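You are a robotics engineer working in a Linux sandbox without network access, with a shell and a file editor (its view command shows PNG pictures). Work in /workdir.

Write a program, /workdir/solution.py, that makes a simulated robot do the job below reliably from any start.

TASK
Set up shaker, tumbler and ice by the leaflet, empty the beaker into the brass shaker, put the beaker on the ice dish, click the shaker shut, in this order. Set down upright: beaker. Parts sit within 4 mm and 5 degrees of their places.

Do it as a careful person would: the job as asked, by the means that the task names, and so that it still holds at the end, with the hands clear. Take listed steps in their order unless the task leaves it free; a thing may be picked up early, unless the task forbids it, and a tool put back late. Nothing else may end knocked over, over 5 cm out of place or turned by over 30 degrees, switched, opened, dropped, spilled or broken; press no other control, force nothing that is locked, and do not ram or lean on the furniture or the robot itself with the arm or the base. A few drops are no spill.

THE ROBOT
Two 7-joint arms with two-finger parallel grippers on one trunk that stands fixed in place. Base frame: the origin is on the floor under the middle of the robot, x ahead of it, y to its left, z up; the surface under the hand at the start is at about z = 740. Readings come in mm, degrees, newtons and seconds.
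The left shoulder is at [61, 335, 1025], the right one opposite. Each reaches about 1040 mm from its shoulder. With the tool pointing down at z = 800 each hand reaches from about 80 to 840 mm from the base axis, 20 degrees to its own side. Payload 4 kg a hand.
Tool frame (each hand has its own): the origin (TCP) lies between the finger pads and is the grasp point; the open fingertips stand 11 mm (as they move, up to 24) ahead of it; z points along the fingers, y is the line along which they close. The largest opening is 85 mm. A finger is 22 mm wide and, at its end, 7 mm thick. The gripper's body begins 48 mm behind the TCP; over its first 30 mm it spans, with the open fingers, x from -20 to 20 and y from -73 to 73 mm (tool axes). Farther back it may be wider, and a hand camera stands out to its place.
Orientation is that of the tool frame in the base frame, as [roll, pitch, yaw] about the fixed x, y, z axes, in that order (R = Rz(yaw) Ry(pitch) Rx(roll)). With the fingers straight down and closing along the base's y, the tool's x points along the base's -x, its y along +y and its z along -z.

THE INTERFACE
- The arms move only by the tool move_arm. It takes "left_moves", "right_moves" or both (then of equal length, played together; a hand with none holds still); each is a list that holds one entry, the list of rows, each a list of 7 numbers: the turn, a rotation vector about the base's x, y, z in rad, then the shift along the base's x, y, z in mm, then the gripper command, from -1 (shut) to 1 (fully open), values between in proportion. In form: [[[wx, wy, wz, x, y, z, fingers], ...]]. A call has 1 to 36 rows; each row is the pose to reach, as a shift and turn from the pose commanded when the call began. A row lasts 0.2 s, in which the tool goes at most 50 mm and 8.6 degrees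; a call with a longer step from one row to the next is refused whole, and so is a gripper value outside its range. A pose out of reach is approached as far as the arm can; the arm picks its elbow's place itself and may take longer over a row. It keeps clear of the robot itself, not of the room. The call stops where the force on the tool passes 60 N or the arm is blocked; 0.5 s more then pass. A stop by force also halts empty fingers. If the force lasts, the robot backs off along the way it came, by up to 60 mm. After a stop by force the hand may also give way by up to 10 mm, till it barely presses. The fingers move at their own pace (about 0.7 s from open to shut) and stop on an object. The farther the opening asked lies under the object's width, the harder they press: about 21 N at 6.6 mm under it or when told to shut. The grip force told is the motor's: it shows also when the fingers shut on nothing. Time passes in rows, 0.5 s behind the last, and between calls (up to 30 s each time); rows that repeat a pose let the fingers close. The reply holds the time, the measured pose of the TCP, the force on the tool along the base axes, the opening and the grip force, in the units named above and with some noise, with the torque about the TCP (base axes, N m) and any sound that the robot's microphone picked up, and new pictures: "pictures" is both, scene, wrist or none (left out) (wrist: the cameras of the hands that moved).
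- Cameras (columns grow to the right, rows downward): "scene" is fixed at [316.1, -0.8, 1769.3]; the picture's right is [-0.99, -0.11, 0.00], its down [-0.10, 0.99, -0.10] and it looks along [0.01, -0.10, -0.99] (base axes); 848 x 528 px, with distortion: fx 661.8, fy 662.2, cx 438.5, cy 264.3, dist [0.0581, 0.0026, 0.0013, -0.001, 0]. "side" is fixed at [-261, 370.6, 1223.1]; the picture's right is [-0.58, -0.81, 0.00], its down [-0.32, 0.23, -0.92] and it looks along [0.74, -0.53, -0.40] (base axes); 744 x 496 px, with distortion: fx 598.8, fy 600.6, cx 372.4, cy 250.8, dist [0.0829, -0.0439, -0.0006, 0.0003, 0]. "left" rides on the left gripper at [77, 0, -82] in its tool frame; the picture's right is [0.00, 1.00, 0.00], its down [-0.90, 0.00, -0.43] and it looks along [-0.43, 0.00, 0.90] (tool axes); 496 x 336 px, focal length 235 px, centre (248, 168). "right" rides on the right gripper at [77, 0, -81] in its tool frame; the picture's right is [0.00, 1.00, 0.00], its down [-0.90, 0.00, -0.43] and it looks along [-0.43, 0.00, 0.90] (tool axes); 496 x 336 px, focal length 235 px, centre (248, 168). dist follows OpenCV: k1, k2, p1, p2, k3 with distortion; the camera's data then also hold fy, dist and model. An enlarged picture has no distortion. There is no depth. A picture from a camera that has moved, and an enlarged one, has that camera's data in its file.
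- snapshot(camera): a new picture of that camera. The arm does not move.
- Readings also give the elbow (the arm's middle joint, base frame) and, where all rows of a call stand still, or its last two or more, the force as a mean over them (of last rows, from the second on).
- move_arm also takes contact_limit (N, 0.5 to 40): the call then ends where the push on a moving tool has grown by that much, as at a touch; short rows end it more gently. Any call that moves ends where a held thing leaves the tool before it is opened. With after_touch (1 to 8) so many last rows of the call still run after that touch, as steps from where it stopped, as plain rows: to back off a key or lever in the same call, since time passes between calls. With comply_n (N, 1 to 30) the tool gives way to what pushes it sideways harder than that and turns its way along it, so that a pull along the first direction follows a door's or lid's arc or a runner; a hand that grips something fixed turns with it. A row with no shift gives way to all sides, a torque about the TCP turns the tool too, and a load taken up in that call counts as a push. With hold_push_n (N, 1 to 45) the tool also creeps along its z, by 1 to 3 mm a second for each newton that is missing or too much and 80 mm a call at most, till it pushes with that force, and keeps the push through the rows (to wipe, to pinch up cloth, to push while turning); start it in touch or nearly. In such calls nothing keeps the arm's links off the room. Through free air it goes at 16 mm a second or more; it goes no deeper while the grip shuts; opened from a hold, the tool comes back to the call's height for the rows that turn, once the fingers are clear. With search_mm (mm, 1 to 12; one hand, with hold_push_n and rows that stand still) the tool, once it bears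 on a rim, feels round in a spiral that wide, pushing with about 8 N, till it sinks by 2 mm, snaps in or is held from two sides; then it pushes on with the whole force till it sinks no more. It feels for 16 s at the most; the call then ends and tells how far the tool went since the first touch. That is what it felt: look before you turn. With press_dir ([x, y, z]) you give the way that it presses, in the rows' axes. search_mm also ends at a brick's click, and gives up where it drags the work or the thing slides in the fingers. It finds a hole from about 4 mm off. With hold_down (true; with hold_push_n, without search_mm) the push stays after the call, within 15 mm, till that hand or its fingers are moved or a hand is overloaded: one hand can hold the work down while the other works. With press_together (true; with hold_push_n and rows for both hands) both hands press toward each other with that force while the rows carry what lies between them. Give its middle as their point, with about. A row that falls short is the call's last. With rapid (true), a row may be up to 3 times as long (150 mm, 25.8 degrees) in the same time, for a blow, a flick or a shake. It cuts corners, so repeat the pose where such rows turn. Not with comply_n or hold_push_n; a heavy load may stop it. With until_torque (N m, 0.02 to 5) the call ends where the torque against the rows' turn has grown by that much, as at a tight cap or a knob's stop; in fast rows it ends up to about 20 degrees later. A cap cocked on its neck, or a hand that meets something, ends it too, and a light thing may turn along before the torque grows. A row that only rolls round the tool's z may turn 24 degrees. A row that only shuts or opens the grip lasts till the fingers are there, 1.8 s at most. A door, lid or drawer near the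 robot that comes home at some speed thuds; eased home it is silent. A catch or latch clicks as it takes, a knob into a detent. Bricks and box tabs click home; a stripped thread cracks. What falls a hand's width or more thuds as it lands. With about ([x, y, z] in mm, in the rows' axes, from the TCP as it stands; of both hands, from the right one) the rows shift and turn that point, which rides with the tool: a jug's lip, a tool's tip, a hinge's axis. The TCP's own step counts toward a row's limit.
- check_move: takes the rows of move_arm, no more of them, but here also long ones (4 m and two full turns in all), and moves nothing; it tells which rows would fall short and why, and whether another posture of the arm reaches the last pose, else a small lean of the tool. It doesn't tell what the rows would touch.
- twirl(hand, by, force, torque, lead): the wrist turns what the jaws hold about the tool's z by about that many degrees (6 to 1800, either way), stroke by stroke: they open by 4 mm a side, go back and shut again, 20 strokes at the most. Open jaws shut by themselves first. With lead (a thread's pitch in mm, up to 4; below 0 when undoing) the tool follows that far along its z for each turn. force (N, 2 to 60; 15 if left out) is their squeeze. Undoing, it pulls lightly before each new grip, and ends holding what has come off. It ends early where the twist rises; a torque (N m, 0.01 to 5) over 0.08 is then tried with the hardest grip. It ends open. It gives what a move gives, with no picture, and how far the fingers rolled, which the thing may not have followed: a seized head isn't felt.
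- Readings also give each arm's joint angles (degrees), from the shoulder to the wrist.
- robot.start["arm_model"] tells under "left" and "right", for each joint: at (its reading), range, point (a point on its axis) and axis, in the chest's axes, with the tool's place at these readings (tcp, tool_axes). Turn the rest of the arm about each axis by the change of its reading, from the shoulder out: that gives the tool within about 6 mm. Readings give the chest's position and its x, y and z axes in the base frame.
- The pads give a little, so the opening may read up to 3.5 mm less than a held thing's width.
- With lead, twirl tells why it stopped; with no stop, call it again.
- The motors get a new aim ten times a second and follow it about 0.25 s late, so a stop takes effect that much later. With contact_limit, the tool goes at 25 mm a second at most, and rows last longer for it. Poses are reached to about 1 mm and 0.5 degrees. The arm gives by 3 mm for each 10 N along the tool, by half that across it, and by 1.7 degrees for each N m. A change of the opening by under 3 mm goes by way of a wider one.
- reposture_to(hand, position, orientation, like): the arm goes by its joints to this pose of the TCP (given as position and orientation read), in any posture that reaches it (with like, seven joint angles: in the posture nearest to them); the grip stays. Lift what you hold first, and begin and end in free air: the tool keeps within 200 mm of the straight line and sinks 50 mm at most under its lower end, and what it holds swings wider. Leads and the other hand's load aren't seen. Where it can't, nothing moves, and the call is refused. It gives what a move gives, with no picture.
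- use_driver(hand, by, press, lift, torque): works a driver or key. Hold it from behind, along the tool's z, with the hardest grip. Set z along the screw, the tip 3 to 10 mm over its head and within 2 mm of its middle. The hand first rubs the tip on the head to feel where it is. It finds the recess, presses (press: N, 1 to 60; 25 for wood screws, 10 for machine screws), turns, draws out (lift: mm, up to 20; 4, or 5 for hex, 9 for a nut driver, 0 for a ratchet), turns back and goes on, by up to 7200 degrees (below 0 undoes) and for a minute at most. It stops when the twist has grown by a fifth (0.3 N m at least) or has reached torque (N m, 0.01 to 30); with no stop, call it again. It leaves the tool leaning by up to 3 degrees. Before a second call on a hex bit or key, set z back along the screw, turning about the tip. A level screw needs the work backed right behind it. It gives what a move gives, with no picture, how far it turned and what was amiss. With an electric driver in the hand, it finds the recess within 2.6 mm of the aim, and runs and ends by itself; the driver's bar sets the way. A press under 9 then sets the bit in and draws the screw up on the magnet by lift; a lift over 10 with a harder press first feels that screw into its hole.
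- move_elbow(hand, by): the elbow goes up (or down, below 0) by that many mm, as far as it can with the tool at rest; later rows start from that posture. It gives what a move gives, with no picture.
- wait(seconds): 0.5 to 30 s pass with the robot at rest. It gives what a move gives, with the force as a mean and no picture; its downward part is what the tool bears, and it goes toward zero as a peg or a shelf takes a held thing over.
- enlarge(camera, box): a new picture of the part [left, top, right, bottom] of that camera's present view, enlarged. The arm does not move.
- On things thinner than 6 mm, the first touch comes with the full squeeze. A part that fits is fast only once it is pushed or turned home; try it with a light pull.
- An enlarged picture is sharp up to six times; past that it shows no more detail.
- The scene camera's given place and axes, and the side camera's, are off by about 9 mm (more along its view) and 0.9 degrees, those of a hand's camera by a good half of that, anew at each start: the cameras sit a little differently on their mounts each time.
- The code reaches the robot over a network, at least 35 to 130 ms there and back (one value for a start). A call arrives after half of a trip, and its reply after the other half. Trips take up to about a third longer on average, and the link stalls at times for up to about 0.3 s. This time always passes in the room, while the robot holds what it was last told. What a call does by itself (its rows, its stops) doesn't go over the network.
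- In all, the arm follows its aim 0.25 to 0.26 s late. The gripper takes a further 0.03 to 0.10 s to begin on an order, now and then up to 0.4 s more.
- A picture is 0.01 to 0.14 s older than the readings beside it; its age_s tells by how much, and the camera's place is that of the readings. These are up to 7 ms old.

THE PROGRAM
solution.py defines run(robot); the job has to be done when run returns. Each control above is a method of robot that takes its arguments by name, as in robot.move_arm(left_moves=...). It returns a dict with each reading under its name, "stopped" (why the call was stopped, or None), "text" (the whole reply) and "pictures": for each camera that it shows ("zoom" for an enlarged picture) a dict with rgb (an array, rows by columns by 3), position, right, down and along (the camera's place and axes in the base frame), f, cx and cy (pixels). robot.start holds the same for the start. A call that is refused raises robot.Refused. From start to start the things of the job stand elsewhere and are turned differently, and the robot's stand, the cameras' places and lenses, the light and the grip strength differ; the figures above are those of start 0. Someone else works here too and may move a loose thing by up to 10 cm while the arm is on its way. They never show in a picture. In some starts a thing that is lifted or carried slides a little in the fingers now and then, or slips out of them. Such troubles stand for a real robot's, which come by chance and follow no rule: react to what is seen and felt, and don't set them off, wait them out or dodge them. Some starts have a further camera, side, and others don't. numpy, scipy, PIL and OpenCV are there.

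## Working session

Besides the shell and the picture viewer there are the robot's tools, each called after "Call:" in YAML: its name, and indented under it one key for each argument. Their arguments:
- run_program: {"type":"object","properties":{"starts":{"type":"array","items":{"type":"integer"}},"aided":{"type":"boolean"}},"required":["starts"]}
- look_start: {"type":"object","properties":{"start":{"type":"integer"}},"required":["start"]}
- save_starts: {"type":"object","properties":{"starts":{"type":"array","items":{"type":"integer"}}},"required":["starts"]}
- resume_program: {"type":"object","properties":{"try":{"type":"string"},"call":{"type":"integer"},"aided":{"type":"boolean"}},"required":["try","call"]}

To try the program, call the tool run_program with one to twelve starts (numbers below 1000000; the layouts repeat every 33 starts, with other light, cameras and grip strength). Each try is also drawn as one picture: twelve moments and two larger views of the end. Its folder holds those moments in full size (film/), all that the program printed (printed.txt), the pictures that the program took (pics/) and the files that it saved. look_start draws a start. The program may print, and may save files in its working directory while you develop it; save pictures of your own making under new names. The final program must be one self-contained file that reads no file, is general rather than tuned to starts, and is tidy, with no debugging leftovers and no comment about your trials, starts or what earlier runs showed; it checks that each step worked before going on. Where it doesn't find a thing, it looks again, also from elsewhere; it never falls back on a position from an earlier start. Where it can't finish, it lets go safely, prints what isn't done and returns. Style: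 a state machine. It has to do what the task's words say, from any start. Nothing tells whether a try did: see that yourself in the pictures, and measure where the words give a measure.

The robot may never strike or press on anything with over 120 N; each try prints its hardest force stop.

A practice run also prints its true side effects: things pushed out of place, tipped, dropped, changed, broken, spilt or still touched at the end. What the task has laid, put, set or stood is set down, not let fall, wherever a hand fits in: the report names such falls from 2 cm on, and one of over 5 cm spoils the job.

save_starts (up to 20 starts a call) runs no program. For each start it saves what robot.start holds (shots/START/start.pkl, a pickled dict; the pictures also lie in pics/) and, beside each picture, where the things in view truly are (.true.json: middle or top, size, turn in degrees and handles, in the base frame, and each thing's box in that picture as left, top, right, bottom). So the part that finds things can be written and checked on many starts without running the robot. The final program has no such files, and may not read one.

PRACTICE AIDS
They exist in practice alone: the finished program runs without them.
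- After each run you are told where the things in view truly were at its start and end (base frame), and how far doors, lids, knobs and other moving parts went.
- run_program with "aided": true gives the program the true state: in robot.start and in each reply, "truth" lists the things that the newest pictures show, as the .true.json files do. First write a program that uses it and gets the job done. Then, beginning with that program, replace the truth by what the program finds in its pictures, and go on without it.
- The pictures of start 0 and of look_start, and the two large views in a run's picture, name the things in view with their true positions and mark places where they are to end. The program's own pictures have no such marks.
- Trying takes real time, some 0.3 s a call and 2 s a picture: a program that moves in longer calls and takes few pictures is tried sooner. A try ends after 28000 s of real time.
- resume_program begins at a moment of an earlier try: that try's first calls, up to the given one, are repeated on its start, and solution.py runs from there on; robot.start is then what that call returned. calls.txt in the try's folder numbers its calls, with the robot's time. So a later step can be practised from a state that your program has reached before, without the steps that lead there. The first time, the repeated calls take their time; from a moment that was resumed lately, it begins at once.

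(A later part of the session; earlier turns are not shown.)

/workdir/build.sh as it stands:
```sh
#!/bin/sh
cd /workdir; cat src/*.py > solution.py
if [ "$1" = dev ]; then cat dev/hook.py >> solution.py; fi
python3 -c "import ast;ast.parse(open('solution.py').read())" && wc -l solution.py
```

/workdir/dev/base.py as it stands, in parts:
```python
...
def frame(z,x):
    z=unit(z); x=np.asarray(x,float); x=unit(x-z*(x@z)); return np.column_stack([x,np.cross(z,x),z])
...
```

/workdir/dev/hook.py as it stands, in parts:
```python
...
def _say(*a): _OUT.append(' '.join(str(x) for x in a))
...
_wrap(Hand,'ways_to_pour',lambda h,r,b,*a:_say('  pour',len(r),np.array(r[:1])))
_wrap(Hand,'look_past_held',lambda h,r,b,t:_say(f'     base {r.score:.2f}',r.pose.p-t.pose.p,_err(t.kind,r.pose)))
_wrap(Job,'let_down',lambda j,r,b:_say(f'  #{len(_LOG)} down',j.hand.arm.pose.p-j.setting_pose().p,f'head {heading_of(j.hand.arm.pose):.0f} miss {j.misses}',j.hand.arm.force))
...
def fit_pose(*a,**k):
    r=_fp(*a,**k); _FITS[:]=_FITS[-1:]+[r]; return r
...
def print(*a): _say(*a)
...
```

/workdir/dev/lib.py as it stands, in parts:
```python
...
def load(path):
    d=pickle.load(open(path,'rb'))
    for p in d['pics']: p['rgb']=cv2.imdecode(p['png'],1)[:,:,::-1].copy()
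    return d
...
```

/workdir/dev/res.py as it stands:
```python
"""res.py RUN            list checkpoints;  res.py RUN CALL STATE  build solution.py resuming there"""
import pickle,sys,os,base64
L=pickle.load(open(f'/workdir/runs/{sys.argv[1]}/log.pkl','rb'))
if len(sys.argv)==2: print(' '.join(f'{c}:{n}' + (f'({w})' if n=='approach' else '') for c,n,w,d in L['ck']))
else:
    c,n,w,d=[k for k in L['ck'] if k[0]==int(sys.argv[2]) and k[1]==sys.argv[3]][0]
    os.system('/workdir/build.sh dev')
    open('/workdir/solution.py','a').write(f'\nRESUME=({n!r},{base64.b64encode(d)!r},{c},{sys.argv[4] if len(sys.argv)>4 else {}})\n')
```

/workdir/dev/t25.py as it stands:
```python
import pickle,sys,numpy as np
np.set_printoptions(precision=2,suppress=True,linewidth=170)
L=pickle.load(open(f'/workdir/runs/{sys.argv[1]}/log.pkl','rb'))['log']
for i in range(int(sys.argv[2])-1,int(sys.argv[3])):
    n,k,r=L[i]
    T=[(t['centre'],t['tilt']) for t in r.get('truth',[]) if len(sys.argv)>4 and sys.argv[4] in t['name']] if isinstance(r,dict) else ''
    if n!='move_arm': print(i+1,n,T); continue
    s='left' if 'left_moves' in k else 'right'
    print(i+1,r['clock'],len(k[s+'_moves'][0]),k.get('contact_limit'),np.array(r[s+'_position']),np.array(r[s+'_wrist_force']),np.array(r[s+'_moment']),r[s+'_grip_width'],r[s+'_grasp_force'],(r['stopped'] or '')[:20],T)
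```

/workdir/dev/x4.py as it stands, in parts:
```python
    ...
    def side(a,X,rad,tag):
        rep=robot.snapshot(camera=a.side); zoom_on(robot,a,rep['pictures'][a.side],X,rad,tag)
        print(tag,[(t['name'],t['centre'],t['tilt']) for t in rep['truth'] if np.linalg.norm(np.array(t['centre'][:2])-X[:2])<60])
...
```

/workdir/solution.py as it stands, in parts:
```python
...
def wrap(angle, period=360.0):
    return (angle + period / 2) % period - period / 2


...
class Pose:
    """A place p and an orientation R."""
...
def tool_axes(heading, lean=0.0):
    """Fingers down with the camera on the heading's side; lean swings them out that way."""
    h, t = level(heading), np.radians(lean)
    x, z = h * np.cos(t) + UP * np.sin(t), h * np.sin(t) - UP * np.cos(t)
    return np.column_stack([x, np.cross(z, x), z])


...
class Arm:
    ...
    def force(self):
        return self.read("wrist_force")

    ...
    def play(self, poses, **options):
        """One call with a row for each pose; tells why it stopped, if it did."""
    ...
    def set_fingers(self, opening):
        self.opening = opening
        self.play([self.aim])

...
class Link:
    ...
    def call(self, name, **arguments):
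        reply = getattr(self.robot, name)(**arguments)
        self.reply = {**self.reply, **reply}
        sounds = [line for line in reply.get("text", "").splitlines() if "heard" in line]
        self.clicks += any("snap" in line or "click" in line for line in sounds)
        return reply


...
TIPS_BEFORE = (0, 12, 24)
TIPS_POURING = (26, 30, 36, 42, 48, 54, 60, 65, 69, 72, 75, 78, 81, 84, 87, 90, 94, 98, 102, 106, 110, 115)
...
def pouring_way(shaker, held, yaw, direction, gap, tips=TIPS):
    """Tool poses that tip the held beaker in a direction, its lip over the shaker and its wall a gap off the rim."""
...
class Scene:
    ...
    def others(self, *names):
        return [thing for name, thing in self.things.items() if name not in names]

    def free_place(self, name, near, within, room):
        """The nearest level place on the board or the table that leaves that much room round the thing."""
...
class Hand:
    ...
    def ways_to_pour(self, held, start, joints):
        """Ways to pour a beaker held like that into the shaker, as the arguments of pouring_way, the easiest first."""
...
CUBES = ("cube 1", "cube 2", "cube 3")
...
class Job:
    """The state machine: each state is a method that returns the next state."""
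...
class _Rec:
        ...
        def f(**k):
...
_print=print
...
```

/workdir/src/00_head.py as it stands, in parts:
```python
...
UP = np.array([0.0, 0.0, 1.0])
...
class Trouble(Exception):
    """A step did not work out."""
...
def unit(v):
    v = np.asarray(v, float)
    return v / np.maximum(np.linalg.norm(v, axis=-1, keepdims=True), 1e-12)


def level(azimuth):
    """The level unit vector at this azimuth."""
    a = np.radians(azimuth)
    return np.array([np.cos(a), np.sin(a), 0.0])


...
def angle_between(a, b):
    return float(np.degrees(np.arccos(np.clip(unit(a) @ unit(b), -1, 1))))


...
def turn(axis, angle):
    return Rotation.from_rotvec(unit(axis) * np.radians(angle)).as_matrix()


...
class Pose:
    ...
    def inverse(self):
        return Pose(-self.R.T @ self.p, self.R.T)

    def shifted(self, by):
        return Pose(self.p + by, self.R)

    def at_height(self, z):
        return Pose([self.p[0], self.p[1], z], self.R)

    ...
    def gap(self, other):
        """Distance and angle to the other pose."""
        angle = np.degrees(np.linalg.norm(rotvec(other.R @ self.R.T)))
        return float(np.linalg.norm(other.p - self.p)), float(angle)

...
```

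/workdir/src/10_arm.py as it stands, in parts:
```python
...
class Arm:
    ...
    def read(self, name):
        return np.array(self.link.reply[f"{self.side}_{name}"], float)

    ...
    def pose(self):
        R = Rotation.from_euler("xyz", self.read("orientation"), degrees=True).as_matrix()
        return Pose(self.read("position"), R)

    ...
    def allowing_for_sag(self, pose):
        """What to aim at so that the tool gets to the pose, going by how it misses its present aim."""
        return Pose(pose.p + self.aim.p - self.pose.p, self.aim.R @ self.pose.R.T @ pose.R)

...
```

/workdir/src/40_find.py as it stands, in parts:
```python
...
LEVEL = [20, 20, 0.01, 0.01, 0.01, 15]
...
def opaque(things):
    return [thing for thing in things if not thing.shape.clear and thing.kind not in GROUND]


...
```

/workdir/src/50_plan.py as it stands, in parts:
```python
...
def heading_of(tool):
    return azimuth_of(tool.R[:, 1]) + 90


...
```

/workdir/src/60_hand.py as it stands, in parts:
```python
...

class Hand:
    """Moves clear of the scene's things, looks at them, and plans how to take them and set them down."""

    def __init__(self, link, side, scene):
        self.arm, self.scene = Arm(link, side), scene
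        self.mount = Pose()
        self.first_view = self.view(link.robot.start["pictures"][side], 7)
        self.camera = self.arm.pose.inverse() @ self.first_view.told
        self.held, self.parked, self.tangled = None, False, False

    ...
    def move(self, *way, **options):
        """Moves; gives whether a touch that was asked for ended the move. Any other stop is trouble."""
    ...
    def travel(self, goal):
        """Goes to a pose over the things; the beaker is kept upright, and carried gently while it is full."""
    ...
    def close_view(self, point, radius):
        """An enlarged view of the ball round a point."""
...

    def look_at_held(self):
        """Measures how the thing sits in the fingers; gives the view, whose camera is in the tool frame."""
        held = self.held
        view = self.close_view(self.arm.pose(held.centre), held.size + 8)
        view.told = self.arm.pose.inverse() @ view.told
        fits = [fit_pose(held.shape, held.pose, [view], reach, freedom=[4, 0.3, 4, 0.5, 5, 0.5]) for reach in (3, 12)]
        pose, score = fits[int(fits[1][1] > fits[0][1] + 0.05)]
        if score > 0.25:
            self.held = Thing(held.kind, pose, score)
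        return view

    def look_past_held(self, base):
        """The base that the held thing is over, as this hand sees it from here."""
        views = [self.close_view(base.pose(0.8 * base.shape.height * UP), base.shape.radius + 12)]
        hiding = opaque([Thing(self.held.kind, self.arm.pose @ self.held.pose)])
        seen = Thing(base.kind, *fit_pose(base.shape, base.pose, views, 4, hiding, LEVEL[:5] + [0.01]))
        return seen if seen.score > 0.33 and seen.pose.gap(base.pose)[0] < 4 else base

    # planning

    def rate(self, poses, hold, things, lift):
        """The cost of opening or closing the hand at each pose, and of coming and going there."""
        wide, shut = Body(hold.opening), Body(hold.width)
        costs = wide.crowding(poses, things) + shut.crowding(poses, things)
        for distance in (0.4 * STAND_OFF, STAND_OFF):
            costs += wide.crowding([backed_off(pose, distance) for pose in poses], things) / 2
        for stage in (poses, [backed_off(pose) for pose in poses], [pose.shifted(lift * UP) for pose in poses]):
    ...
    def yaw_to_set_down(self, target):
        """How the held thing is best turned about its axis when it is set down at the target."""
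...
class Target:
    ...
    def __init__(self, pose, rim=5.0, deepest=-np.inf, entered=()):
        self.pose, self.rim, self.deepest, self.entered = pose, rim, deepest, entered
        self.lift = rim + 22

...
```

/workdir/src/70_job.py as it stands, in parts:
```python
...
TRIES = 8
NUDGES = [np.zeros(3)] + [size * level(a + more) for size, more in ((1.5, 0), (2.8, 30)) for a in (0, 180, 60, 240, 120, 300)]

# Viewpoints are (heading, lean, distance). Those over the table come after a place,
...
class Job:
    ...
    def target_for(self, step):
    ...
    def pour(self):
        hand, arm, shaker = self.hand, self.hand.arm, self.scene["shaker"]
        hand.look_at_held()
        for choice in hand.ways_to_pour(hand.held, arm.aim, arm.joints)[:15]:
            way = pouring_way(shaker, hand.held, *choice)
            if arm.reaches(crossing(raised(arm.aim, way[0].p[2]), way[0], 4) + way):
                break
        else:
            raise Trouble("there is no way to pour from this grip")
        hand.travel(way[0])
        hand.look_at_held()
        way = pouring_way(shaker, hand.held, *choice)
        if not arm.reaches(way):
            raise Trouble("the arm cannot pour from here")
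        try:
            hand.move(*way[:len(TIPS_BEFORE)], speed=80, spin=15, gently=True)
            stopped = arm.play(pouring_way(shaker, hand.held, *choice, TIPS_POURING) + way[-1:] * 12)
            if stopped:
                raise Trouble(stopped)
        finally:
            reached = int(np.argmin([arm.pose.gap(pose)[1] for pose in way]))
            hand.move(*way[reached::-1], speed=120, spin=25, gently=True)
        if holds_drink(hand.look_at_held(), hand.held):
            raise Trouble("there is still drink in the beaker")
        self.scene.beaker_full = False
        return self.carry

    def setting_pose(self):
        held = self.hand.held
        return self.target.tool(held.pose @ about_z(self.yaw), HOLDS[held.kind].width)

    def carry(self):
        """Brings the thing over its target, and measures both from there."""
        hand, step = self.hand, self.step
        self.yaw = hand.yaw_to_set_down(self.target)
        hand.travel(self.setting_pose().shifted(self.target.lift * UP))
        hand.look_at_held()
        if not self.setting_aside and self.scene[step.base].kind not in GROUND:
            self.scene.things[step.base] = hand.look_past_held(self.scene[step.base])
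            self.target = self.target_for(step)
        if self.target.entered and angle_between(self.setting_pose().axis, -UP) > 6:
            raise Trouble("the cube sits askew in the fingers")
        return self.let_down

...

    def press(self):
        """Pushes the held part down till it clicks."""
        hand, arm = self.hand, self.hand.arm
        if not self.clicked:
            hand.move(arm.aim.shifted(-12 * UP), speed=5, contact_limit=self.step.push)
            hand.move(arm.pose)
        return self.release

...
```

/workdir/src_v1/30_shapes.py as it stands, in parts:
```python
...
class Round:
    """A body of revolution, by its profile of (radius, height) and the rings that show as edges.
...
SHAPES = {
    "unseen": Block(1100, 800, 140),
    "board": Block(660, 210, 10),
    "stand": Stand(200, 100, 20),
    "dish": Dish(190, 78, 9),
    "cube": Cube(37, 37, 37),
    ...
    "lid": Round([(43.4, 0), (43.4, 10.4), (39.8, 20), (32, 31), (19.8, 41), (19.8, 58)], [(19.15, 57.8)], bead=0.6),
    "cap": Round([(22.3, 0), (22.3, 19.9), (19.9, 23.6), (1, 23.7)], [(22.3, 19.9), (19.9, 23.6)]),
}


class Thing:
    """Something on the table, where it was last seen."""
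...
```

```bash
cd /workdir && python3 - <<'EOF'
import re
def sub(path,old,new,count=1):
    s=open(path).read(); assert s.count(old)>=1,(path,old); open(path,'w').write(s.replace(old,new,count))
sub('src/30_shapes.py','''[(22.3, 19.9), (19.9, 23.6)]),
}
''','''[(22.3, 19.9), (19.9, 23.6)]),
}
# From close by, the tumbler shows best by the dark bands just within its rim and its foot.
CLOSE_SHAPES = {**SHAPES, "tumbler": Round([(28, 0), (29.5, 1.5), (32.8, 71.5)], [(31, 70.8)], bead=0.9, clear=True)}
''')
s=open('src/60_hand.py').read()
a=s.index('    def look_at_held(self):'); b=s.index('    # planning')
s=s[:a]+'''    def look_at_held(self):
        """Measures how the thing sits in the fingers, where it may have slid; gives the view, in the tool frame."""
        held, tool = self.held, self.arm.pose
        view = self.close_view(tool(held.centre), held.size + 8)
        view.told = tool.inverse() @ view.told
        down = unit(-tool.R[2] * [1, 0, 1])
        fits = []
        for sunk, aside in product(range(-6, min(31, int(held.shape.height)), 6), range(-12, 13, 6)):
            guess = held.pose.shifted(sunk * down + aside * np.cross(down, [0, 1, 0]))
            fits.append(Thing(held.kind, *fit_pose(CLOSE_SHAPES[held.kind], guess, [view], 5, freedom=BETWEEN_PADS)))
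        best = max(fits, key=lambda fit: fit.score - 0.0015 * np.linalg.norm(fit.centre - held.centre))
        self.held = best if best.score > HELD_SEEN else Thing(held.kind, held.pose, 0.0)
        return view

    def look_past_held(self, base, spot):
        """The base that the held thing is over, as this hand sees it round the spot."""
        views = [self.close_view(spot, min(base.shape.radius, 90) + 12)]
        hiding = opaque([Thing(self.held.kind, self.arm.pose @ self.held.pose)])
        seen = Thing(base.kind, *fit_pose(base.shape, base.pose, views, 4, hiding, LEVEL[:5] + [0.01]))
        return seen if seen.score > 0.33 and seen.pose.gap(base.pose)[0] < 4 else Thing(base.kind, base.pose, seen.score)

'''+s[b:]
s=s.replace('''class Hand:
    """Moves clear''','''BETWEEN_PADS = [4, 0.3, 4, 0.5, 5, 0.5]
HELD_SEEN = 0.33


class Hand:
    """Moves clear''')
s=s.replace("self.lift = rim + 22","self.lift = rim + 40")
open('src/60_hand.py','w').write(s)

s=open('src/70_job.py').read()
a=s.index('    def carry(self):'); b=s.index('    def press(self):')
s=s[:a]+'''    def measure_held(self):
        """Looks how the thing sits in the fingers; one that is not seen there is good only for setting aside."""
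        view = self.hand.look_at_held()
        if not self.hand.held.score and not self.setting_aside:
            raise Trouble(f"the {self.name} does not sit in the fingers as it should")
        return view

    def carry(self):
        """Brings the thing over its target, and measures both from there."""
        hand, step, things = self.hand, self.step, self.scene.things
        self.measure_held()
        self.yaw = hand.yaw_to_set_down(self.target)
        hand.travel(self.setting_pose().shifted(self.target.lift * UP))
        self.measure_held()
        if not self.setting_aside and step.base != "board":
            mouth = self.target.pose.at_height(things[step.base].pose.p[2] + 0.8 * things[step.base].shape.height)
            things[step.base] = hand.look_past_held(things[step.base], mouth.p)
            if step.base == "dish" and things["dish"].score < 0.15 and self.tries < 2:
                del things["dish"]
                raise Trouble("the dish is not where it was")
            self.target = self.target_for(step)
        if self.target.entered and angle_between(self.setting_pose().axis, -UP) > 6:
            raise Trouble("the cube sits askew in the fingers")
        return self.let_down

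    def let_down(self):
        """Lowers the thing till it touches; where it lands on a rim, it tries again a little to one side."""
        hand, arm, target = self.hand, self.hand.arm, self.target
        place = self.setting_pose()
        place = place.shifted(turn(UP, heading_of(place)) @ NUDGES[self.misses])
        last = ((6, 25), (0, 10)) if target.entered else ((-8, 6),)
        for height, speed in ((target.rim + 13, 25), (target.rim + 4, 15), *last):
            if hand.move(arm.allowing_for_sag(place).shifted(height * UP), speed=speed, spin=10, contact_limit=2.5):
                break
        above = arm.pose.p[2] - place.p[2]
        if above < (15 if target.entered else 5.5) or self.setting_aside and self.misses:
            self.seated = True
            return self.press if self.step.push and not self.setting_aside else self.release
        self.misses += 1
        if target.entered or self.misses == len(NUDGES):
            raise Trouble(f"the {self.name} catches on something above its place")
        hand.move(arm.aim.shifted(12 * UP), speed=40, rest=1)
        self.measure_held()
        return self.let_down

'''+s[b:]
s=s.replace('''        hand.look_at_held()
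        for choice in''','''        self.measure_held()
        for choice in''').replace('''        hand.travel(way[0])
        hand.look_at_held()''','''        hand.travel(way[0])
        self.measure_held()''')
s=s.replace('''NUDGES = [np.zeros(3)] + [size * level(a + more) for size, more in ((1.5, 0), (2.8, 30)) for a in (0, 180, 60, 240, 120, 300)]
''','''
# Where to try after landing on a rim, as distance and direction from the hand's heading.
NUDGES = [size * level(a) for size, a in [(0, 0), *product((1.6, 3.2), (0, 180)), *product((1.6, 3), (60, 240, 120, 300)),
                                          (4.8, 0), (4.8, 180)]]
''')
open('src/70_job.py','w').write(s)
sub('dev/hook.py',"lambda h,r,b,t:_say(f'     base {r.score:.2f}'","lambda h,r,b,t,s:_say(f'     base {t.kind} {r.score:.2f}'")
EOF
./build.sh dev
```

```text
2101 solution.py
```

```bash
cd /workdir && cat dev/t19.py; python3 dev/t19.py 018_start41 018_start36 018_start49 018_start50 018_start55 018_start59 018_start62 018_start96; ls runs/018_start36
```

```text
exec(open('/workdir/dev/lib.py').read())
for name in sys.argv[1:]:
    r=Run(name); out=[]; seen=set()
    for sh in r.shots:
        if sh['state']!='check': continue
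        j=loads(sh['ck'][3])
        if not j.name.startswith('cube') or j.name in seen: continue
        seen.add(j.name)
        t=true_of(sh,'cube',j.target.pose.p+UP*18); b=true_of(sh,j.step.base,j.target.pose.p)
        e=(np.array(t['centre'])-b['centre'])@turn(UP,heading_of(j.hand.arm.aim))
        out.append(f"{j.step.base[:2]} {e[:2].round()} t{t['tilt']}")
    sh=r.shots[-1]; b=true_of(sh,'shaker',np.zeros(3))
    print(name,out,[ (np.array(t['centre'])-b['centre']).tolist()+[t['tilt']] for t in sh['truth'] if b and t['name']=='big ice cube' and abs(t['centre'][1]-b['centre'][1])<20])
018_start41 ['sh [-1.  2.] t0', 'sh [ 0. -4.] t0', 'tu [0. 0.] t0'] [[-5.0, 3.0, 0.0, 0], [-3.0, 2.0, -37.0, 0]]
018_start36 ['sh [1. 0.] t0', 'sh [6. 0.] t0', 'tu [ 1. -0.] t0'] [[0.0, -7.0, 0.0, 0], [0.0, 0.0, -37.0, 0]]
018_start49 ['sh [4. 2.] t0', 'sh [ 1. -0.] t0', 'tu [ 1. -1.] t0'] [[-4.0, -1.0, 0.0, 0], [-5.0, 2.0, -37.0, 0]]
018_start50 ['sh [2. 1.] t0', 'sh [ 3. -1.] t0', 'tu [1. 0.] t90'] [[1.0, -3.0, -37.0, 0], [0.0, -1.0, 0.0, 0]]
018_start55 ['sh [-1.  1.] t0', 'sh [1. 1.] t0', 'tu [2. 0.] t0'] [[1.0, -1.0, -37.0, 0], [0.0, -2.0, 0.0, 0]]
018_start59 ['sh [-2.  2.] t0', 'sh [10.  0.] t0', 'tu [2. 0.] t0'] [[0.0, -6.0, -37.0, 0], [-2.0, 1.0, 0.0, 0]]
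018_start62 ['sh [1. 1.] t0', 'sh [-7. -1.] t0', 'tu [2. 0.] t0'] [[1.0, -7.0, 0.0, 0], [0.0, 3.0, -37.0, 0]]
018_start96 ['sh [0. 1.] t0', 'sh [-5.  0.] t0', 'tu [-2.  0.] t0'] [[0.0, -7.0, -37.0, 0], [-2.0, -1.0, 0.0, 0]]

Beaker goal follows the dish (centre of its floor). Truth 'yaw' of a tilted shaker is not its axis azimuth. Shaker inside is dark grey.
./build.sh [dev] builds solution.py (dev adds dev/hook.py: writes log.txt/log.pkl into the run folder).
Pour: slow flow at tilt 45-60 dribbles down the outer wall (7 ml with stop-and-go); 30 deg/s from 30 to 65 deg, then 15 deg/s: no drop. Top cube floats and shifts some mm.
calls.txt
film
film.png
log.pkl
log.txt
pics
printed.txt
solution.py
```

View /workdir/start0/pics/000_scene.png

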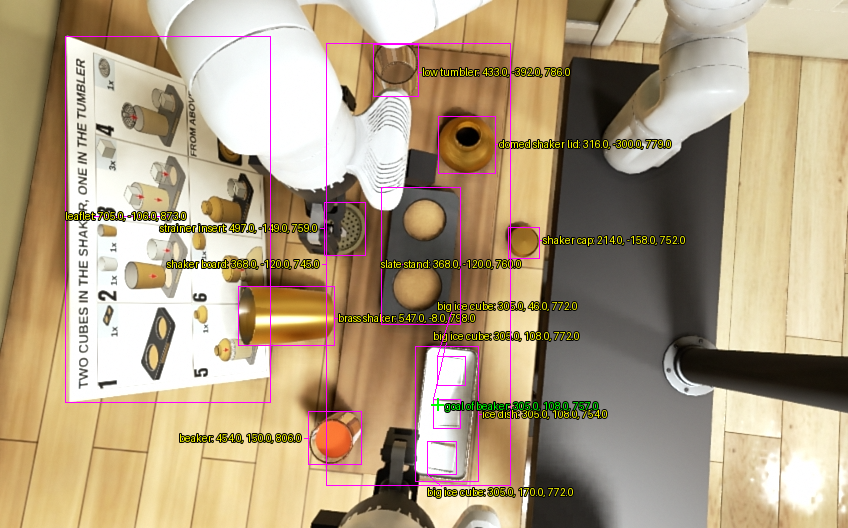

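```bash
cd /workdir && cat > dev/t29.py <<'EOF'
import pickle,sys,numpy as np
for name in sys.argv[1:]:
    D=pickle.load(open(f'/workdir/runs/{name}/log.pkl','rb')); L=D['log']; ck=D['ck']; last=None; out=[]
    for i,(n,k,r) in enumerate(L):
        if isinstance(r,str) or not r.get('truth'): continue
        T=r['truth']; sh=[t for t in T if t['name']=='brass shaker']
        if not sh or abs(sh[0]['centre'][2]-817)>2: continue
        C=sorted([t for t in T if t['name']=='big ice cube' and np.hypot(*(np.array(t['centre'])-sh[0]['centre'])[:2])<20 and t['centre'][2]<850],key=lambda t:t['centre'][2])
        s=[(*(np.array(t['centre'])-[*sh[0]['centre'][:2],0]).astype(int).tolist(),t['tilt']%90,int(t['yaw'])%90) for t in C]
        if s and (last is None or len(s)!=len(last) or np.abs(np.array(s)[:,:3]-np.array(last)[:,:3]).max()>1):
            c=[a for a in ck if a[0]<=i][-1]; out.append(f'#{i+1} {c[1]}({c[2]}) {s}'); last=s
    print(name); print('   '+'\n   '.join(out))
EOF
python3 dev/t29.py 018_start41 018_start36 018_start49 018_start59 018_start62 018_start96
```

```text
018_start41
   #409 let_down(cube 3) [(1, 2, 838, 1, 0)]
   #410 let_down(cube 3) [(-1, 0, 832, 0, 0)]
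   #411 release(cube 3) [(-1, -1, 781, 0, 89)]
   #431 let_down(cube 2) [(-2, -1, 780, 0, 0), (-1, -3, 837, 3, 0)]
   #432 let_down(cube 2) [(-2, -1, 780, 0, 0), (-1, -3, 832, 3, 0)]
   #433 release(cube 2) [(-2, -1, 781, 0, 89), (-3, 0, 818, 0, 0)]
   #483 pour(beaker) [(-4, -2, 780, 0, 0), (-5, -1, 817, 0, 0)]
   #541 let_down(lid) [(-3, 2, 781, 0, 0), (-5, 3, 818, 0, 0)]
018_start36
   #210 let_down(cube 1) [(-1, 1, 842, 0, 0)]
   #211 let_down(cube 1) [(0, 1, 836, 0, 89)]
   #212 release(cube 1) [(0, 1, 780, 0, 0)]
   #232 let_down(cube 2) [(0, 1, 780, 0, 0), (-1, 1, 838, 2, 0)]
   #233 let_down(cube 2) [(0, 1, 780, 0, 0), (1, -1, 836, 2, 0)]
   #234 release(cube 2) [(0, 2, 780, 0, 89), (0, -6, 817, 0, 1)]
   #344 let_down(lid) [(0, 0, 781, 0, 89), (1, -7, 818, 0, 1)]
018_start49
   #185 let_down(cube 2) [(0, 1, 841, 1, 0)]
   #186 let_down(cube 2) [(0, 1, 834, 1, 0)]
   #187 release(cube 2) [(-2, 4, 780, 0, 0)]
   #205 let_down(cube 1) [(-2, 4, 780, 0, 0), (1, 0, 840, 0, 0)]
   #206 let_down(cube 1) [(-2, 4, 780, 0, 0), (0, 1, 833, 0, 0)]
   #207 release(cube 1) [(-2, 4, 780, 0, 0), (0, 1, 817, 0, 0)]
   #275 pour(beaker) [(-5, 2, 780, 0, 0), (-3, -1, 817, 0, 0)]
018_start59
   #213 let_down(cube 3) [(0, -1, 838, 1, 0)]
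   #214 let_down(cube 3) [(1, -1, 832, 1, 0)]
   #215 release(cube 3) [(2, 2, 780, 0, 0)]
   #233 let_down(cube 1) [(2, 2, 780, 0, 0), (1, 2, 843, 1, 0)]
   #234 let_down(cube 1) [(2, 2, 780, 0, 0), (-1, 2, 835, 1, 0)]
   #235 release(cube 1) [(2, 1, 780, 0, 0), (0, 10, 817, 0, 87)]
   #285 pour(beaker) [(0, -7, 780, 0, 89), (-2, 1, 817, 0, 87)]
018_start62
   #166 let_down(cube 1) [(0, 0, 838, 0, 0)]
   #167 let_down(cube 1) [(0, 0, 832, 0, 0)]
   #168 release(cube 1) [(-1, 1, 780, 0, 0)]
   #186 let_down(cube 3) [(-1, 1, 780, 0, 0), (0, 1, 840, 1, 0)]
   #187 let_down(cube 3) [(-1, 1, 780, 0, 0), (-1, 1, 834, 1, 0)]
   #188 release(cube 3) [(-1, 3, 780, 0, 0), (1, -7, 817, 0, 0)]
018_start96
   #158 let_down(cube 3) [(-1, 0, 840, 2, 0)]
   #159 let_down(cube 3) [(-1, 0, 833, 2, 1)]
   #160 release(cube 3) [(1, 0, 780, 0, 1)]
   #178 let_down(cube 2) [(1, 0, 780, 0, 1), (-1, -1, 840, 1, 0)]
   #179 let_down(cube 2) [(1, 0, 780, 0, 1), (-1, -1, 835, 1, 0)]
   #180 release(cube 2) [(2, -2, 780, 0, 1), (0, 5, 817, 0, 0)]
   #234 pour(beaker) [(-1, -8, 780, 0, 0), (-3, -1, 817, 0, 0)]
```

```bash
cd /workdir && cat dev/xs.py | head -40; cat dev/xp.py | head -40; grep -h "  pour" runs/018_start{41,36,49,59,62,96,50,55}/log.txt; python3 dev/res.py 018_start59; python3 dev/t25.py 018_start59 279 288
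```

```text
def _let_down(self):
    hand, arm, target = self.hand, self.hand.arm, self.target
    place = self.setting_pose()
    self.clicks = self.link.clicks
    hand.move(arm.allowing_for_sag(place).shifted(target.lift * UP), speed=60, spin=20, rest=1)
    for height, speed in ((0.55 * target.lift, 25), (-8, 12)):
        if hand.move(arm.allowing_for_sag(place).shifted(height * UP), speed=speed, contact_limit=3):
            break
    _say('touch', arm.pose.p-place.p)
    r=self.link.call('move_arm', **arm.rows([arm.aim]*3), hold_push_n=9, search_mm=6, press_dir=[0,0,-1], pictures='wrist')
    _say(r['text'][:900]); _say('after', arm.pose.p-place.p, arm.pose.gap(place), arm.force, arm.width)
    _say([ (t['name'],t['centre'],t['tilt']) for t in r.get('truth',[])])
    arm.aim=arm.pose
    r=self.link.call('move_arm', **arm.rows([arm.aim]*3))
    _say('still', arm.pose.p-place.p, arm.force)
    return None
Job.let_down=_let_down

# ---- pour experiment
np.set_printoptions(precision=1, suppress=True, linewidth=200)
def run(robot):
    class R:
        Refused=robot.Refused
        start={**START,**robot.start}
        def __getattr__(s,n): return getattr(robot,n)
    L=Link(R()); l,r=Arm(L,'left'),Arm(L,'right'); l.opening=0
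    shaker=Thing('shaker',Pose([420,-22,758])); beaker=Pose([373,-14,930]); held=Thing('beaker',l.pose.inverse()@beaker)
    ahead=level(-10); mouth=shaker.pose(UP*118)
    def at(tip):
        t=np.radians(max(tip,1)); inset=INSET(tip)
        over=np.clip((GAP+inset*np.cos(t))/np.sin(t),LOW,136)
        lip=mouth+(inset-41)*ahead+over*UP
        return Pose(lip-29*ahead-111*UP).turned(tilted(tip,-10),lip)@held.pose.inverse()
    eye=Pose([400,-260,900],tool_axes(90,95))
    r.reposture(eye.at_height(1050),r.kinematics.easy_postures([eye.at_height(1050)])[0][0]); r.move(eye)
    ims=[]
    def shot(t=''):
        p=robot.enlarge(camera='right',box=[148,0,348,200])['pictures']['zoom']['rgb']
        im=np.ascontiguousarray(cv2.resize(p,(340,340))[:,:,::-1]); cv2.putText(im,t,(3,18),0,.6,(255,0,0),2); ims.append(im)
    def weigh():
        return robot.wait(seconds=2)['left_wrist_force']
    l.move(*[at(t) for t in (0,14,FIRST)],speed=80,spin=15,gently=True); shot('start')
    for tips in CALLS:
        print(l.play([at(t) for t in tips],**OPT),l.force)
        shot(str(tips[-1]))
    l.move(*[at(t) for t in (103,90,75,60,48,38,27,14,0)],speed=120,spin=25,gently=True)
    l.move(l.aim.shifted([0,200,0]))
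    p=robot.enlarge(camera='scene',box=BOX)['pictures']['zoom']['rgb']; ims.append(cv2.resize(p,(340,340))[:,:,::-1])
    r.move(Pose([270,-130,960],tool_axes(45,20))); p=robot.snapshot(camera='right')['pictures']['right']['rgb']; ims.append(cv2.resize(p,(340,340))[:,:,::-1])
    while len(ims)%4: ims.append(ims[0]*0)
    cv2.imwrite('m.png',np.vstack([np.hstack(ims[i:i+4]) for i in range(0,len(ims),4)]))
  pour 20 [[-30. 225.  14.]]
  pour 19 [[-30. 225.  14.]]
  pour 34 [[-15. 240.  14.]]
  pour 32 [[-15. 240.  14.]]
  pour 62 [[ -0. 225.  14.]]
  pour 66 [[ -0. 225.  14.]]
  pour 20 [[ -0. 255.  14.]]
  pour 20 [[ -0. 255.  14.]]
  pour 38 [[-15. 225.  14.]]
  pour 39 [[-15. 225.  14.]]
  pour 54 [[345. 240.  14.]]
  pour 55 [[345. 240.  14.]]
  pour 56 [[ -0. 225.  14.]]
  pour 51 [[ -0. 225.  14.]]
  pour 25 [[-15. 255.  14.]]
  pour 23 [[-15. 255.  14.]]
85:look_again 150:choose 152:approach(shaker) 158:grasp 162:carry 165:let_down 168:release 170:check 176:choose 178:approach(tumbler) 181:grasp 185:carry 188:let_down 191:release 193:check 199:choose 199:approach(cube 3) 202:grasp 206:carry 210:let_down 214:release 216:check 219:choose 219:approach(cube 1) 222:grasp 226:carry 230:let_down 234:release 236:check 239:choose 239:approach(cube 2) 242:grasp 246:carry 250:let_down 254:release 256:check 259:choose 259:check 267:choose 267:approach(beaker) 273:grasp 277:pour 287:carry 290:let_down 293:release 295:check 305:choose 307:approach(strainer) 310:grasp 314:carry 318:let_down 321:release 323:check 329:choose 329:approach(lid) 332:grasp 336:carry 340:let_down 345:release 347:check 353:choose 353:approach(cap) 356:grasp 360:carry 364:let_down 369:release 371:check 377:choose 377:finish
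279 check_move []
280 check_move []
281 408.3 20 None [380.7 123.2 961.9] [-0.4 -0.5 -3.6] [-0.02  0.   -0.01] 55.3 37.3  []
282 enlarge []
283 check_move []
284 411.7 12 None [384.2 135.2 942.1] [-0.3  0.1 -2.6] [-0.05 -0.03 -0.01] 55.3 37.2  []
285 419.1 34 None [380.1 117.9 929.4] [ 0.   0.6 -1.4] [-0.05  0.    0.01] 55.3 36.4  []
286 425.2 27 None [380.2 122.9 974.7] [-1.3 -0.1 -0.5] [ 0.05 -0.01  0.  ] 55.3 36.8  []
287 enlarge []
288 check_move []
```

```bash
cd /workdir && cat > dev/xq.py <<'EOF'

def _cubes():
    sh=[t for t in _TRUTH if t['name']=='brass shaker'][0]
    C=sorted([t for t in _TRUTH if t['name']=='big ice cube' and np.hypot(*(np.array(t['centre'])-sh['centre'])[:2])<20 and t['centre'][2]<850],key=lambda t:t['centre'][2])
    return [(*(np.array(t['centre'])-[*sh['centre'][:2],0]).astype(int).tolist(),t['tilt']%90) for t in C]
def _pour(self):
    hand, arm, shaker = self.hand, self.hand.arm, self.scene["shaker"]
    self.measure_held()
    choice=hand.ways_to_pour(hand.held, arm.aim, arm.joints)[0]
    way = pouring_way(shaker, hand.held, *choice)
    hand.travel(way[0]); self.measure_held()
    self.link.call('snapshot',camera='scene')
    way = pouring_way(shaker, hand.held, *choice)
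    hand.move(*way[:len(TIPS_BEFORE)], speed=80, spin=15, gently=True)
    ims=[]
    for tips in (TIPS_POURING[:7],TIPS_POURING[7:10],TIPS_POURING[10:13],TIPS_POURING[13:16],TIPS_POURING[16:19],TIPS_POURING[19:],(115,)*4,(115,)*8):
        arm.play(pouring_way(shaker, hand.held, *choice, tips))
        _print(tips[-1],_cubes(),arm.force[2])
        v=hand.close_view(shaker.pose(100*UP),55); ims.append(v.rgb[:,80:416,::-1])
    cv2.imwrite('m.png',np.vstack([np.hstack(ims[i:i+4]) for i in range(0,len(ims),4)]))
    hand.move(*way[::-1], speed=120, spin=25, gently=True)
    self.link.call('snapshot',camera='scene'); _print(_cubes())
Job.pour=_pour
EOF
python3 dev/res.py 018_start59 277 pour && cat dev/xq.py >> solution.py
```

```text
2101 solution.py
```

Call:
resume_program:
  try: "018_start59"
  call: 277
  aided: true

```text
start 59: the program ran to its end; ended at 428 s after 24 calls; force stops 0; side effects: cobbler beaker is still touched; picture: runs/019_start59/film.png
truly, at the start (base frame, mm): brass shaker middle [518.0, 187.0, 799.0], turned 82.0 degrees; low tumbler middle [493.0, -10.0, 782.0], turned -94.0 degrees; big ice cube middle [304.0, 320.0, 776.0], turned -3.0 degrees; big ice cube middle [304.0, 258.0, 776.0], turned 5.0 degrees; big ice cube middle [344.0, 222.0, 772.0], turned 10.0 degrees; beaker middle [459.0, 327.0, 806.0], turned 151.0 degrees; ice dish middle [332.0, 271.0, 754.0], turned -89.0 degrees; strainer insert middle [412.0, -309.0, 761.0], turned -112.0 degrees; domed shaker lid middle [230.0, -120.0, 775.0], turned -178.0 degrees; shaker cap middle [504.0, -134.0, 752.0], turned 12.0 degrees; slate stand middle [368.0, 30.0, 760.0], turned -90.0 degrees; shaker board middle [368.0, 30.0, 745.0], turned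 -90.0 degrees; leaflet middle [721.0, 40.0, 873.0], turned -81.0 degrees
truly, at the end (base frame, mm): brass shaker middle [370.0, 78.0, 817.0], turned 78.0 degrees; low tumbler middle [368.0, -24.0, 794.0], turned -114.0 degrees; big ice cube middle [370.0, 80.0, 780.0], turned 0.0 degrees; big ice cube middle [368.0, -25.0, 784.0], turned 1.0 degrees; big ice cube middle [370.0, 80.0, 817.0], turned 0.0 degrees; beaker middle [382.0, 125.0, 956.0], turned 153.0 degrees; ice dish middle [332.0, 271.0, 754.0], turned -89.0 degrees; strainer insert middle [412.0, -310.0, 761.0], turned -112.0 degrees; domed shaker lid middle [230.0, -120.0, 775.0], turned -178.0 degrees; shaker cap middle [504.0, -134.0, 752.0], turned 12.0 degrees; slate stand middle [368.0, 30.0, 760.0], turned -90.0 degrees; shaker board middle [368.0, 30.0, 745.0], turned -90.0 degrees; leaflet middle [721.0, 40.0, 873.0], turned -81.0 degrees
60 [(0, 2, 780, 0), (0, 2, 817, 0)] -2.0
72 [(0, 2, 780, 0), (0, 2, 817, 0)] -3.2
81 [(0, 2, 780, 0), (0, 2, 817, 0)] -1.9
90 [(0, 2, 780, 0), (0, 2, 817, 0)] -2.1
102 [(0, 2, 780, 0), (0, 2, 817, 0)] -1.4
115 [(0, 2, 780, 0), (0, 2, 817, 0)] -2.2
115 [(0, 2, 780, 0), (0, 2, 817, 0)] -1.8
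115 [(0, 2, 780, 0), (0, 2, 817, 0)] -1.4
[(0, 2, 780, 0), (0, 2, 817, 0)]
 real 193 mem 100
```

View /workdir/runs/019_start59/m.png

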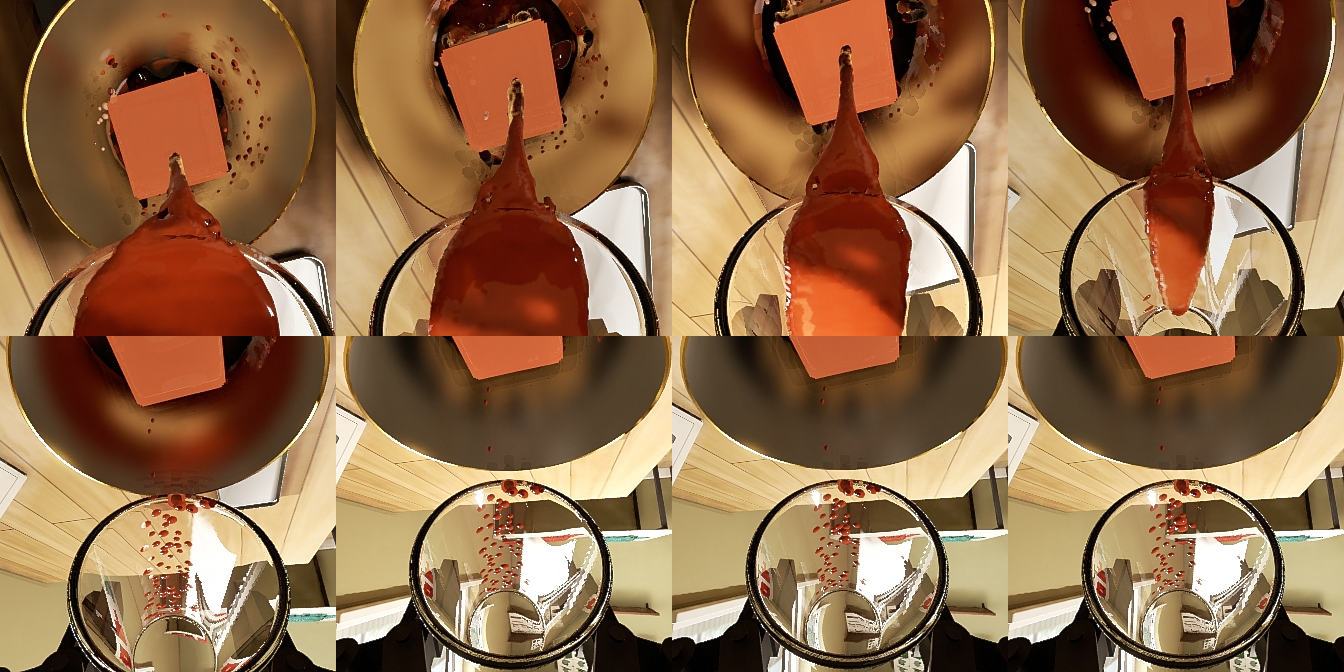

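```bash
cd /workdir && cat > dev/xr.py <<'EOF'

def _C(near):
    t=min((t for t in _TRUTH if t['name']=='big ice cube'),key=lambda t:np.linalg.norm(np.array(t['centre'])-near)); return t
def _approach(self):
    hand, arm = self.hand, self.hand.arm
    rng=np.random.default_rng(0)
    def take(pose,head,height,dx=0):
        arm.opening=52
        g=Pose(pose.p+height*UP+dx*level(head),tool_axes(head))
        hand.travel(g.shifted(45*UP)); hand.move(arm.allowing_for_sag(g),speed=60); arm.set_fingers(0)
        hand.held=Thing('cube',Pose(g.p-dx*level(head),g.R).inverse()@Pose(pose.p,turn(UP,head)))
        hand.move(arm.aim.shifted(45*UP),speed=60)
    def drop(pose,gap,more=5,level_it=True):
        hand.look_at_held()
        place=pose.shifted(gap*UP)@hand.held.pose.inverse()
        hand.move(arm.allowing_for_sag(place).shifted(6*UP),speed=40); hand.move(arm.allowing_for_sag(place),speed=10)
        before=_C(pose.p+UP*(18+gap)); under=_C(pose.p-UP*18)
        hand.held=None; arm.set_fingers(37+more); arm.move(arm.aim.shifted(30*UP),speed=70)
        return before,under
    head=heading_of(self.scene[self.name].pose@self.grip)
    a=self.scene[self.name].pose; others=[n for n in CUBES if n!=self.name]
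    spot=self.scene.free_place(self.name,Pose([470,200,750],turn(UP,head)),100,45); _say('spot',spot.p)
    self.scene.things.pop(self.name); take(a,head,47); hand.travel(spot.shifted(40*UP)@hand.held.pose.inverse()); drop(spot,1)
    b=self.scene.things.pop(others[0]).pose; hb=head+wrap(b.yaw-head,90); take(b,hb,47)
    base=spot.p+18.5*UP; hand.travel(spot.shifted(80*UP)@hand.held.pose.inverse())
    for k in range(PLAN_N):
        gap,height,more=PLAN[k%len(PLAN)]
        if k:
            hand.close_view(base,80); t=_C(base+37*UP)
            if t['centre'][2]<base[2]+30: _say('fell off'); break
            take(Pose(np.array(t['centre'])-18.5*UP),head+wrap(t['yaw']-head,90),height,rng.normal()*1.5)
        hand.close_view(base,80); base=np.array(_C(base)['centre']); yaw=head+wrap(_C(base)['yaw']-head,90)
        before,under=drop(Pose(base+18.5*UP,turn(UP,yaw)),gap,more)
        top,low=_C(base+37*UP),_C(base); R=turn(UP,head); f=lambda a,b:((np.array(a['centre'])-b['centre'])@R).round()
        _say('D',gap,height,more,'tilt',before['tilt']%90,'off',f(before,under),'kick',f(top,before)[:2],'low',f(low,under)[:2],'yaw',round(wrap(top['yaw']-before['yaw'],90)))
Job.approach=_approach
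PLAN=[(17,47,5),(13,48,5),(9,52,5)]; PLAN_N=45
EOF
python3 dev/res.py 018_start59 199 approach && cat dev/xr.py >> solution.py
```

```text
2101 solution.py
```

Call:
resume_program:
  try: "018_start59"
  call: 199
  aided: true

```text
start 59: the program ran to its end; ended at 801 s after 553 calls; force stops 0; side effects: none; picture: runs/020_start59/film.png
truly, at the start (base frame, mm): brass shaker middle [518.0, 187.0, 799.0], turned 82.0 degrees; low tumbler middle [493.0, -10.0, 782.0], turned -94.0 degrees; big ice cube middle [304.0, 320.0, 776.0], turned -3.0 degrees; big ice cube middle [304.0, 258.0, 776.0], turned 5.0 degrees; big ice cube middle [344.0, 222.0, 772.0], turned 10.0 degrees; beaker middle [459.0, 327.0, 806.0], turned 151.0 degrees; ice dish middle [332.0, 271.0, 754.0], turned -89.0 degrees; strainer insert middle [412.0, -309.0, 761.0], turned -112.0 degrees; domed shaker lid middle [230.0, -120.0, 775.0], turned -178.0 degrees; shaker cap middle [504.0, -134.0, 752.0], turned 12.0 degrees; slate stand middle [368.0, 30.0, 760.0], turned -90.0 degrees; shaker board middle [368.0, 30.0, 745.0], turned -90.0 degrees; leaflet middle [721.0, 40.0, 873.0], turned -81.0 degrees
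truly, at the end (base frame, mm): brass shaker middle [369.0, 78.0, 817.0], turned 78.0 degrees; low tumbler middle [368.0, -24.0, 794.0], turned -114.0 degrees; big ice cube middle [455.0, 206.0, 768.0], turned -5.0 degrees; big ice cube middle [305.0, 258.0, 776.0], turned 4.0 degrees; big ice cube middle [457.0, 203.0, 805.0], turned 0.0 degrees; beaker middle [459.0, 327.0, 806.0], turned 151.0 degrees; ice dish middle [332.0, 271.0, 754.0], turned -89.0 degrees; strainer insert middle [412.0, -310.0, 761.0], turned -112.0 degrees; domed shaker lid middle [230.0, -120.0, 775.0], turned -178.0 degrees; shaker cap middle [504.0, -134.0, 752.0], turned 12.0 degrees; slate stand middle [368.0, 30.0, 760.0], turned -90.0 degrees; shaker board middle [368.0, 30.0, 745.0], turned -90.0 degrees; leaflet middle [721.0, 40.0, 873.0], turned -81.0 degrees
 real 736 mem 109
```

```bash
cd /workdir && grep "^D" runs/020_start59/log.txt | sort -k2,2n | cut -c1-100; grep -v "^D" runs/020_start59/log.txt | grep -v held | head
```

```text
D 9 52 5 tilt 0 off [ 1.  1. 47.] kick [-1.  1.] low [0. 0.] yaw 0
D 9 52 5 tilt 0 off [ 1. -1. 48.] kick [0. 0.] low [0. 0.] yaw -1
D 9 52 5 tilt 0 off [ 2.  0. 47.] kick [0. 0.] low [0. 0.] yaw 0
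D 9 52 5 tilt 1 off [ 0.  0. 48.] kick [ 0. -1.] low [0. 0.] yaw 1
D 9 52 5 tilt 1 off [ 0.  0. 48.] kick [-1.  1.] low [0. 0.] yaw 0
D 9 52 5 tilt 1 off [ 1.  1. 47.] kick [-1. -0.] low [0. 0.] yaw 0
D 9 52 5 tilt 1 off [-1. -0. 46.] kick [2. 1.] low [0. 0.] yaw -2
D 9 52 5 tilt 2 off [ 0.  0. 47.] kick [5. 0.] low [-1. -0.] yaw -1
D 9 52 5 tilt 2 off [ 1.  0. 48.] kick [2. 0.] low [0. 0.] yaw 0
D 9 52 5 tilt 2 off [ 1.  1. 47.] kick [1. 0.] low [0. 0.] yaw -1
D 9 52 5 tilt 2 off [ 1.  1. 47.] kick [6. 0.] low [-1. -0.] yaw 0
D 9 52 5 tilt 3 off [ 0.  0. 47.] kick [3. 2.] low [0. 0.] yaw 5
D 9 52 5 tilt 3 off [ 1.  0. 48.] kick [ 2. -1.] low [0. 0.] yaw -4
D 9 52 5 tilt 3 off [ 1.  0. 48.] kick [2. 0.] low [0. 0.] yaw -3
D 9 52 5 tilt 3 off [-0.  1. 47.] kick [ 2. -1.] low [0. 0.] yaw 2
D 13 48 5 tilt 1 off [ 0.  0. 52.] kick [1. 0.] low [0. 0.] yaw 0
D 13 48 5 tilt 1 off [ 1.  0. 51.] kick [9. 0.] low [0. 0.] yaw 3
D 13 48 5 tilt 1 off [ 1.  0. 52.] kick [1. 0.] low [0. 0.] yaw 0
D 13 48 5 tilt 1 off [ 1.  0. 52.] kick [1. 1.] low [0. 0.] yaw 0
D 13 48 5 tilt 1 off [ 4.  1. 51.] kick [0. 0.] low [0. 0.] yaw 1
D 13 48 5 tilt 2 off [ 0.  0. 51.] kick [1. 0.] low [0. 0.] yaw -1
D 13 48 5 tilt 2 off [ 0. -1. 52.] kick [ 6. -1.] low [-1. -0.] yaw 2
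D 13 48 5 tilt 2 off [ 1.  0. 51.] kick [8. 0.] low [0. 0.] yaw 0
D 13 48 5 tilt 2 off [ 1.  1. 50.] kick [3. 0.] low [0. 0.] yaw 0
D 13 48 5 tilt 2 off [ 1.  1. 51.] kick [ 7. -1.] low [0. 0.] yaw -4
D 13 48 5 tilt 2 off [-0.  1. 50.] kick [3. 0.] low [0. 0.] yaw 2
D 13 48 5 tilt 2 off [-0.  1. 51.] kick [ 4. -1.] low [0. 0.] yaw 4
D 13 48 5 tilt 2 off [-1. -0. 51.] kick [3. 0.] low [0. 0.] yaw 3
D 13 48 5 tilt 3 off [ 1.  1. 52.] kick [6. 0.] low [-1. -0.] yaw 0
D 13 48 5 tilt 3 off [ 1. -1. 51.] kick [11.  2.] low [0. 0.] yaw -5
D 17 47 5 tilt 1 off [ 1.  0. 54.] kick [5. 1.] low [0. 0.] yaw 0
D 17 47 5 tilt 1 off [ 1. -1. 57.] kick [1. 0.] low [0. 0.] yaw -1
D 17 47 5 tilt 1 off [-1. -0. 54.] kick [3. 2.] low [0. 0.] yaw 1
D 17 47 5 tilt 1 off [-1. -0. 55.] kick [ 8. -1.] low [0. 0.] yaw -2
D 17 47 5 tilt 2 off [ 0. -1. 56.] kick [11.  0.] low [0. 0.] yaw 1
D 17 47 5 tilt 2 off [ 1.  0. 55.] kick [8. 1.] low [0. 0.] yaw -1
D 17 47 5 tilt 2 off [ 1.  0. 56.] kick [1. 0.] low [0. 0.] yaw 0
D 17 47 5 tilt 2 off [ 1.  1. 53.] kick [ 4. -1.] low [0. 0.] yaw 0
D 17 47 5 tilt 2 off [ 1.  1. 55.] kick [ 2. -2.] low [0. 0.] yaw 1
D 17 47 5 tilt 2 off [ 1.  1. 55.] kick [3. 2.] low [1. 1.] yaw -1
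D 17 47 5 tilt 2 off [ 1.  1. 55.] kick [7. 1.] low [0. 0.] yaw 6
D 17 47 5 tilt 2 off [ 2.  1. 53.] kick [11. -1.] low [-1. -0.] yaw 0
D 17 47 5 tilt 2 off [ 2.  1. 55.] kick [13.  1.] low [0. 0.] yaw 1
D 17 47 5 tilt 2 off [-1.  1. 55.] kick [4. 0.] low [0. 0.] yaw -1
D 17 47 5 tilt 2 off [-1. -0. 54.] kick [4. 1.] low [0. 0.] yaw -1
spot [454. 202. 750.]
```

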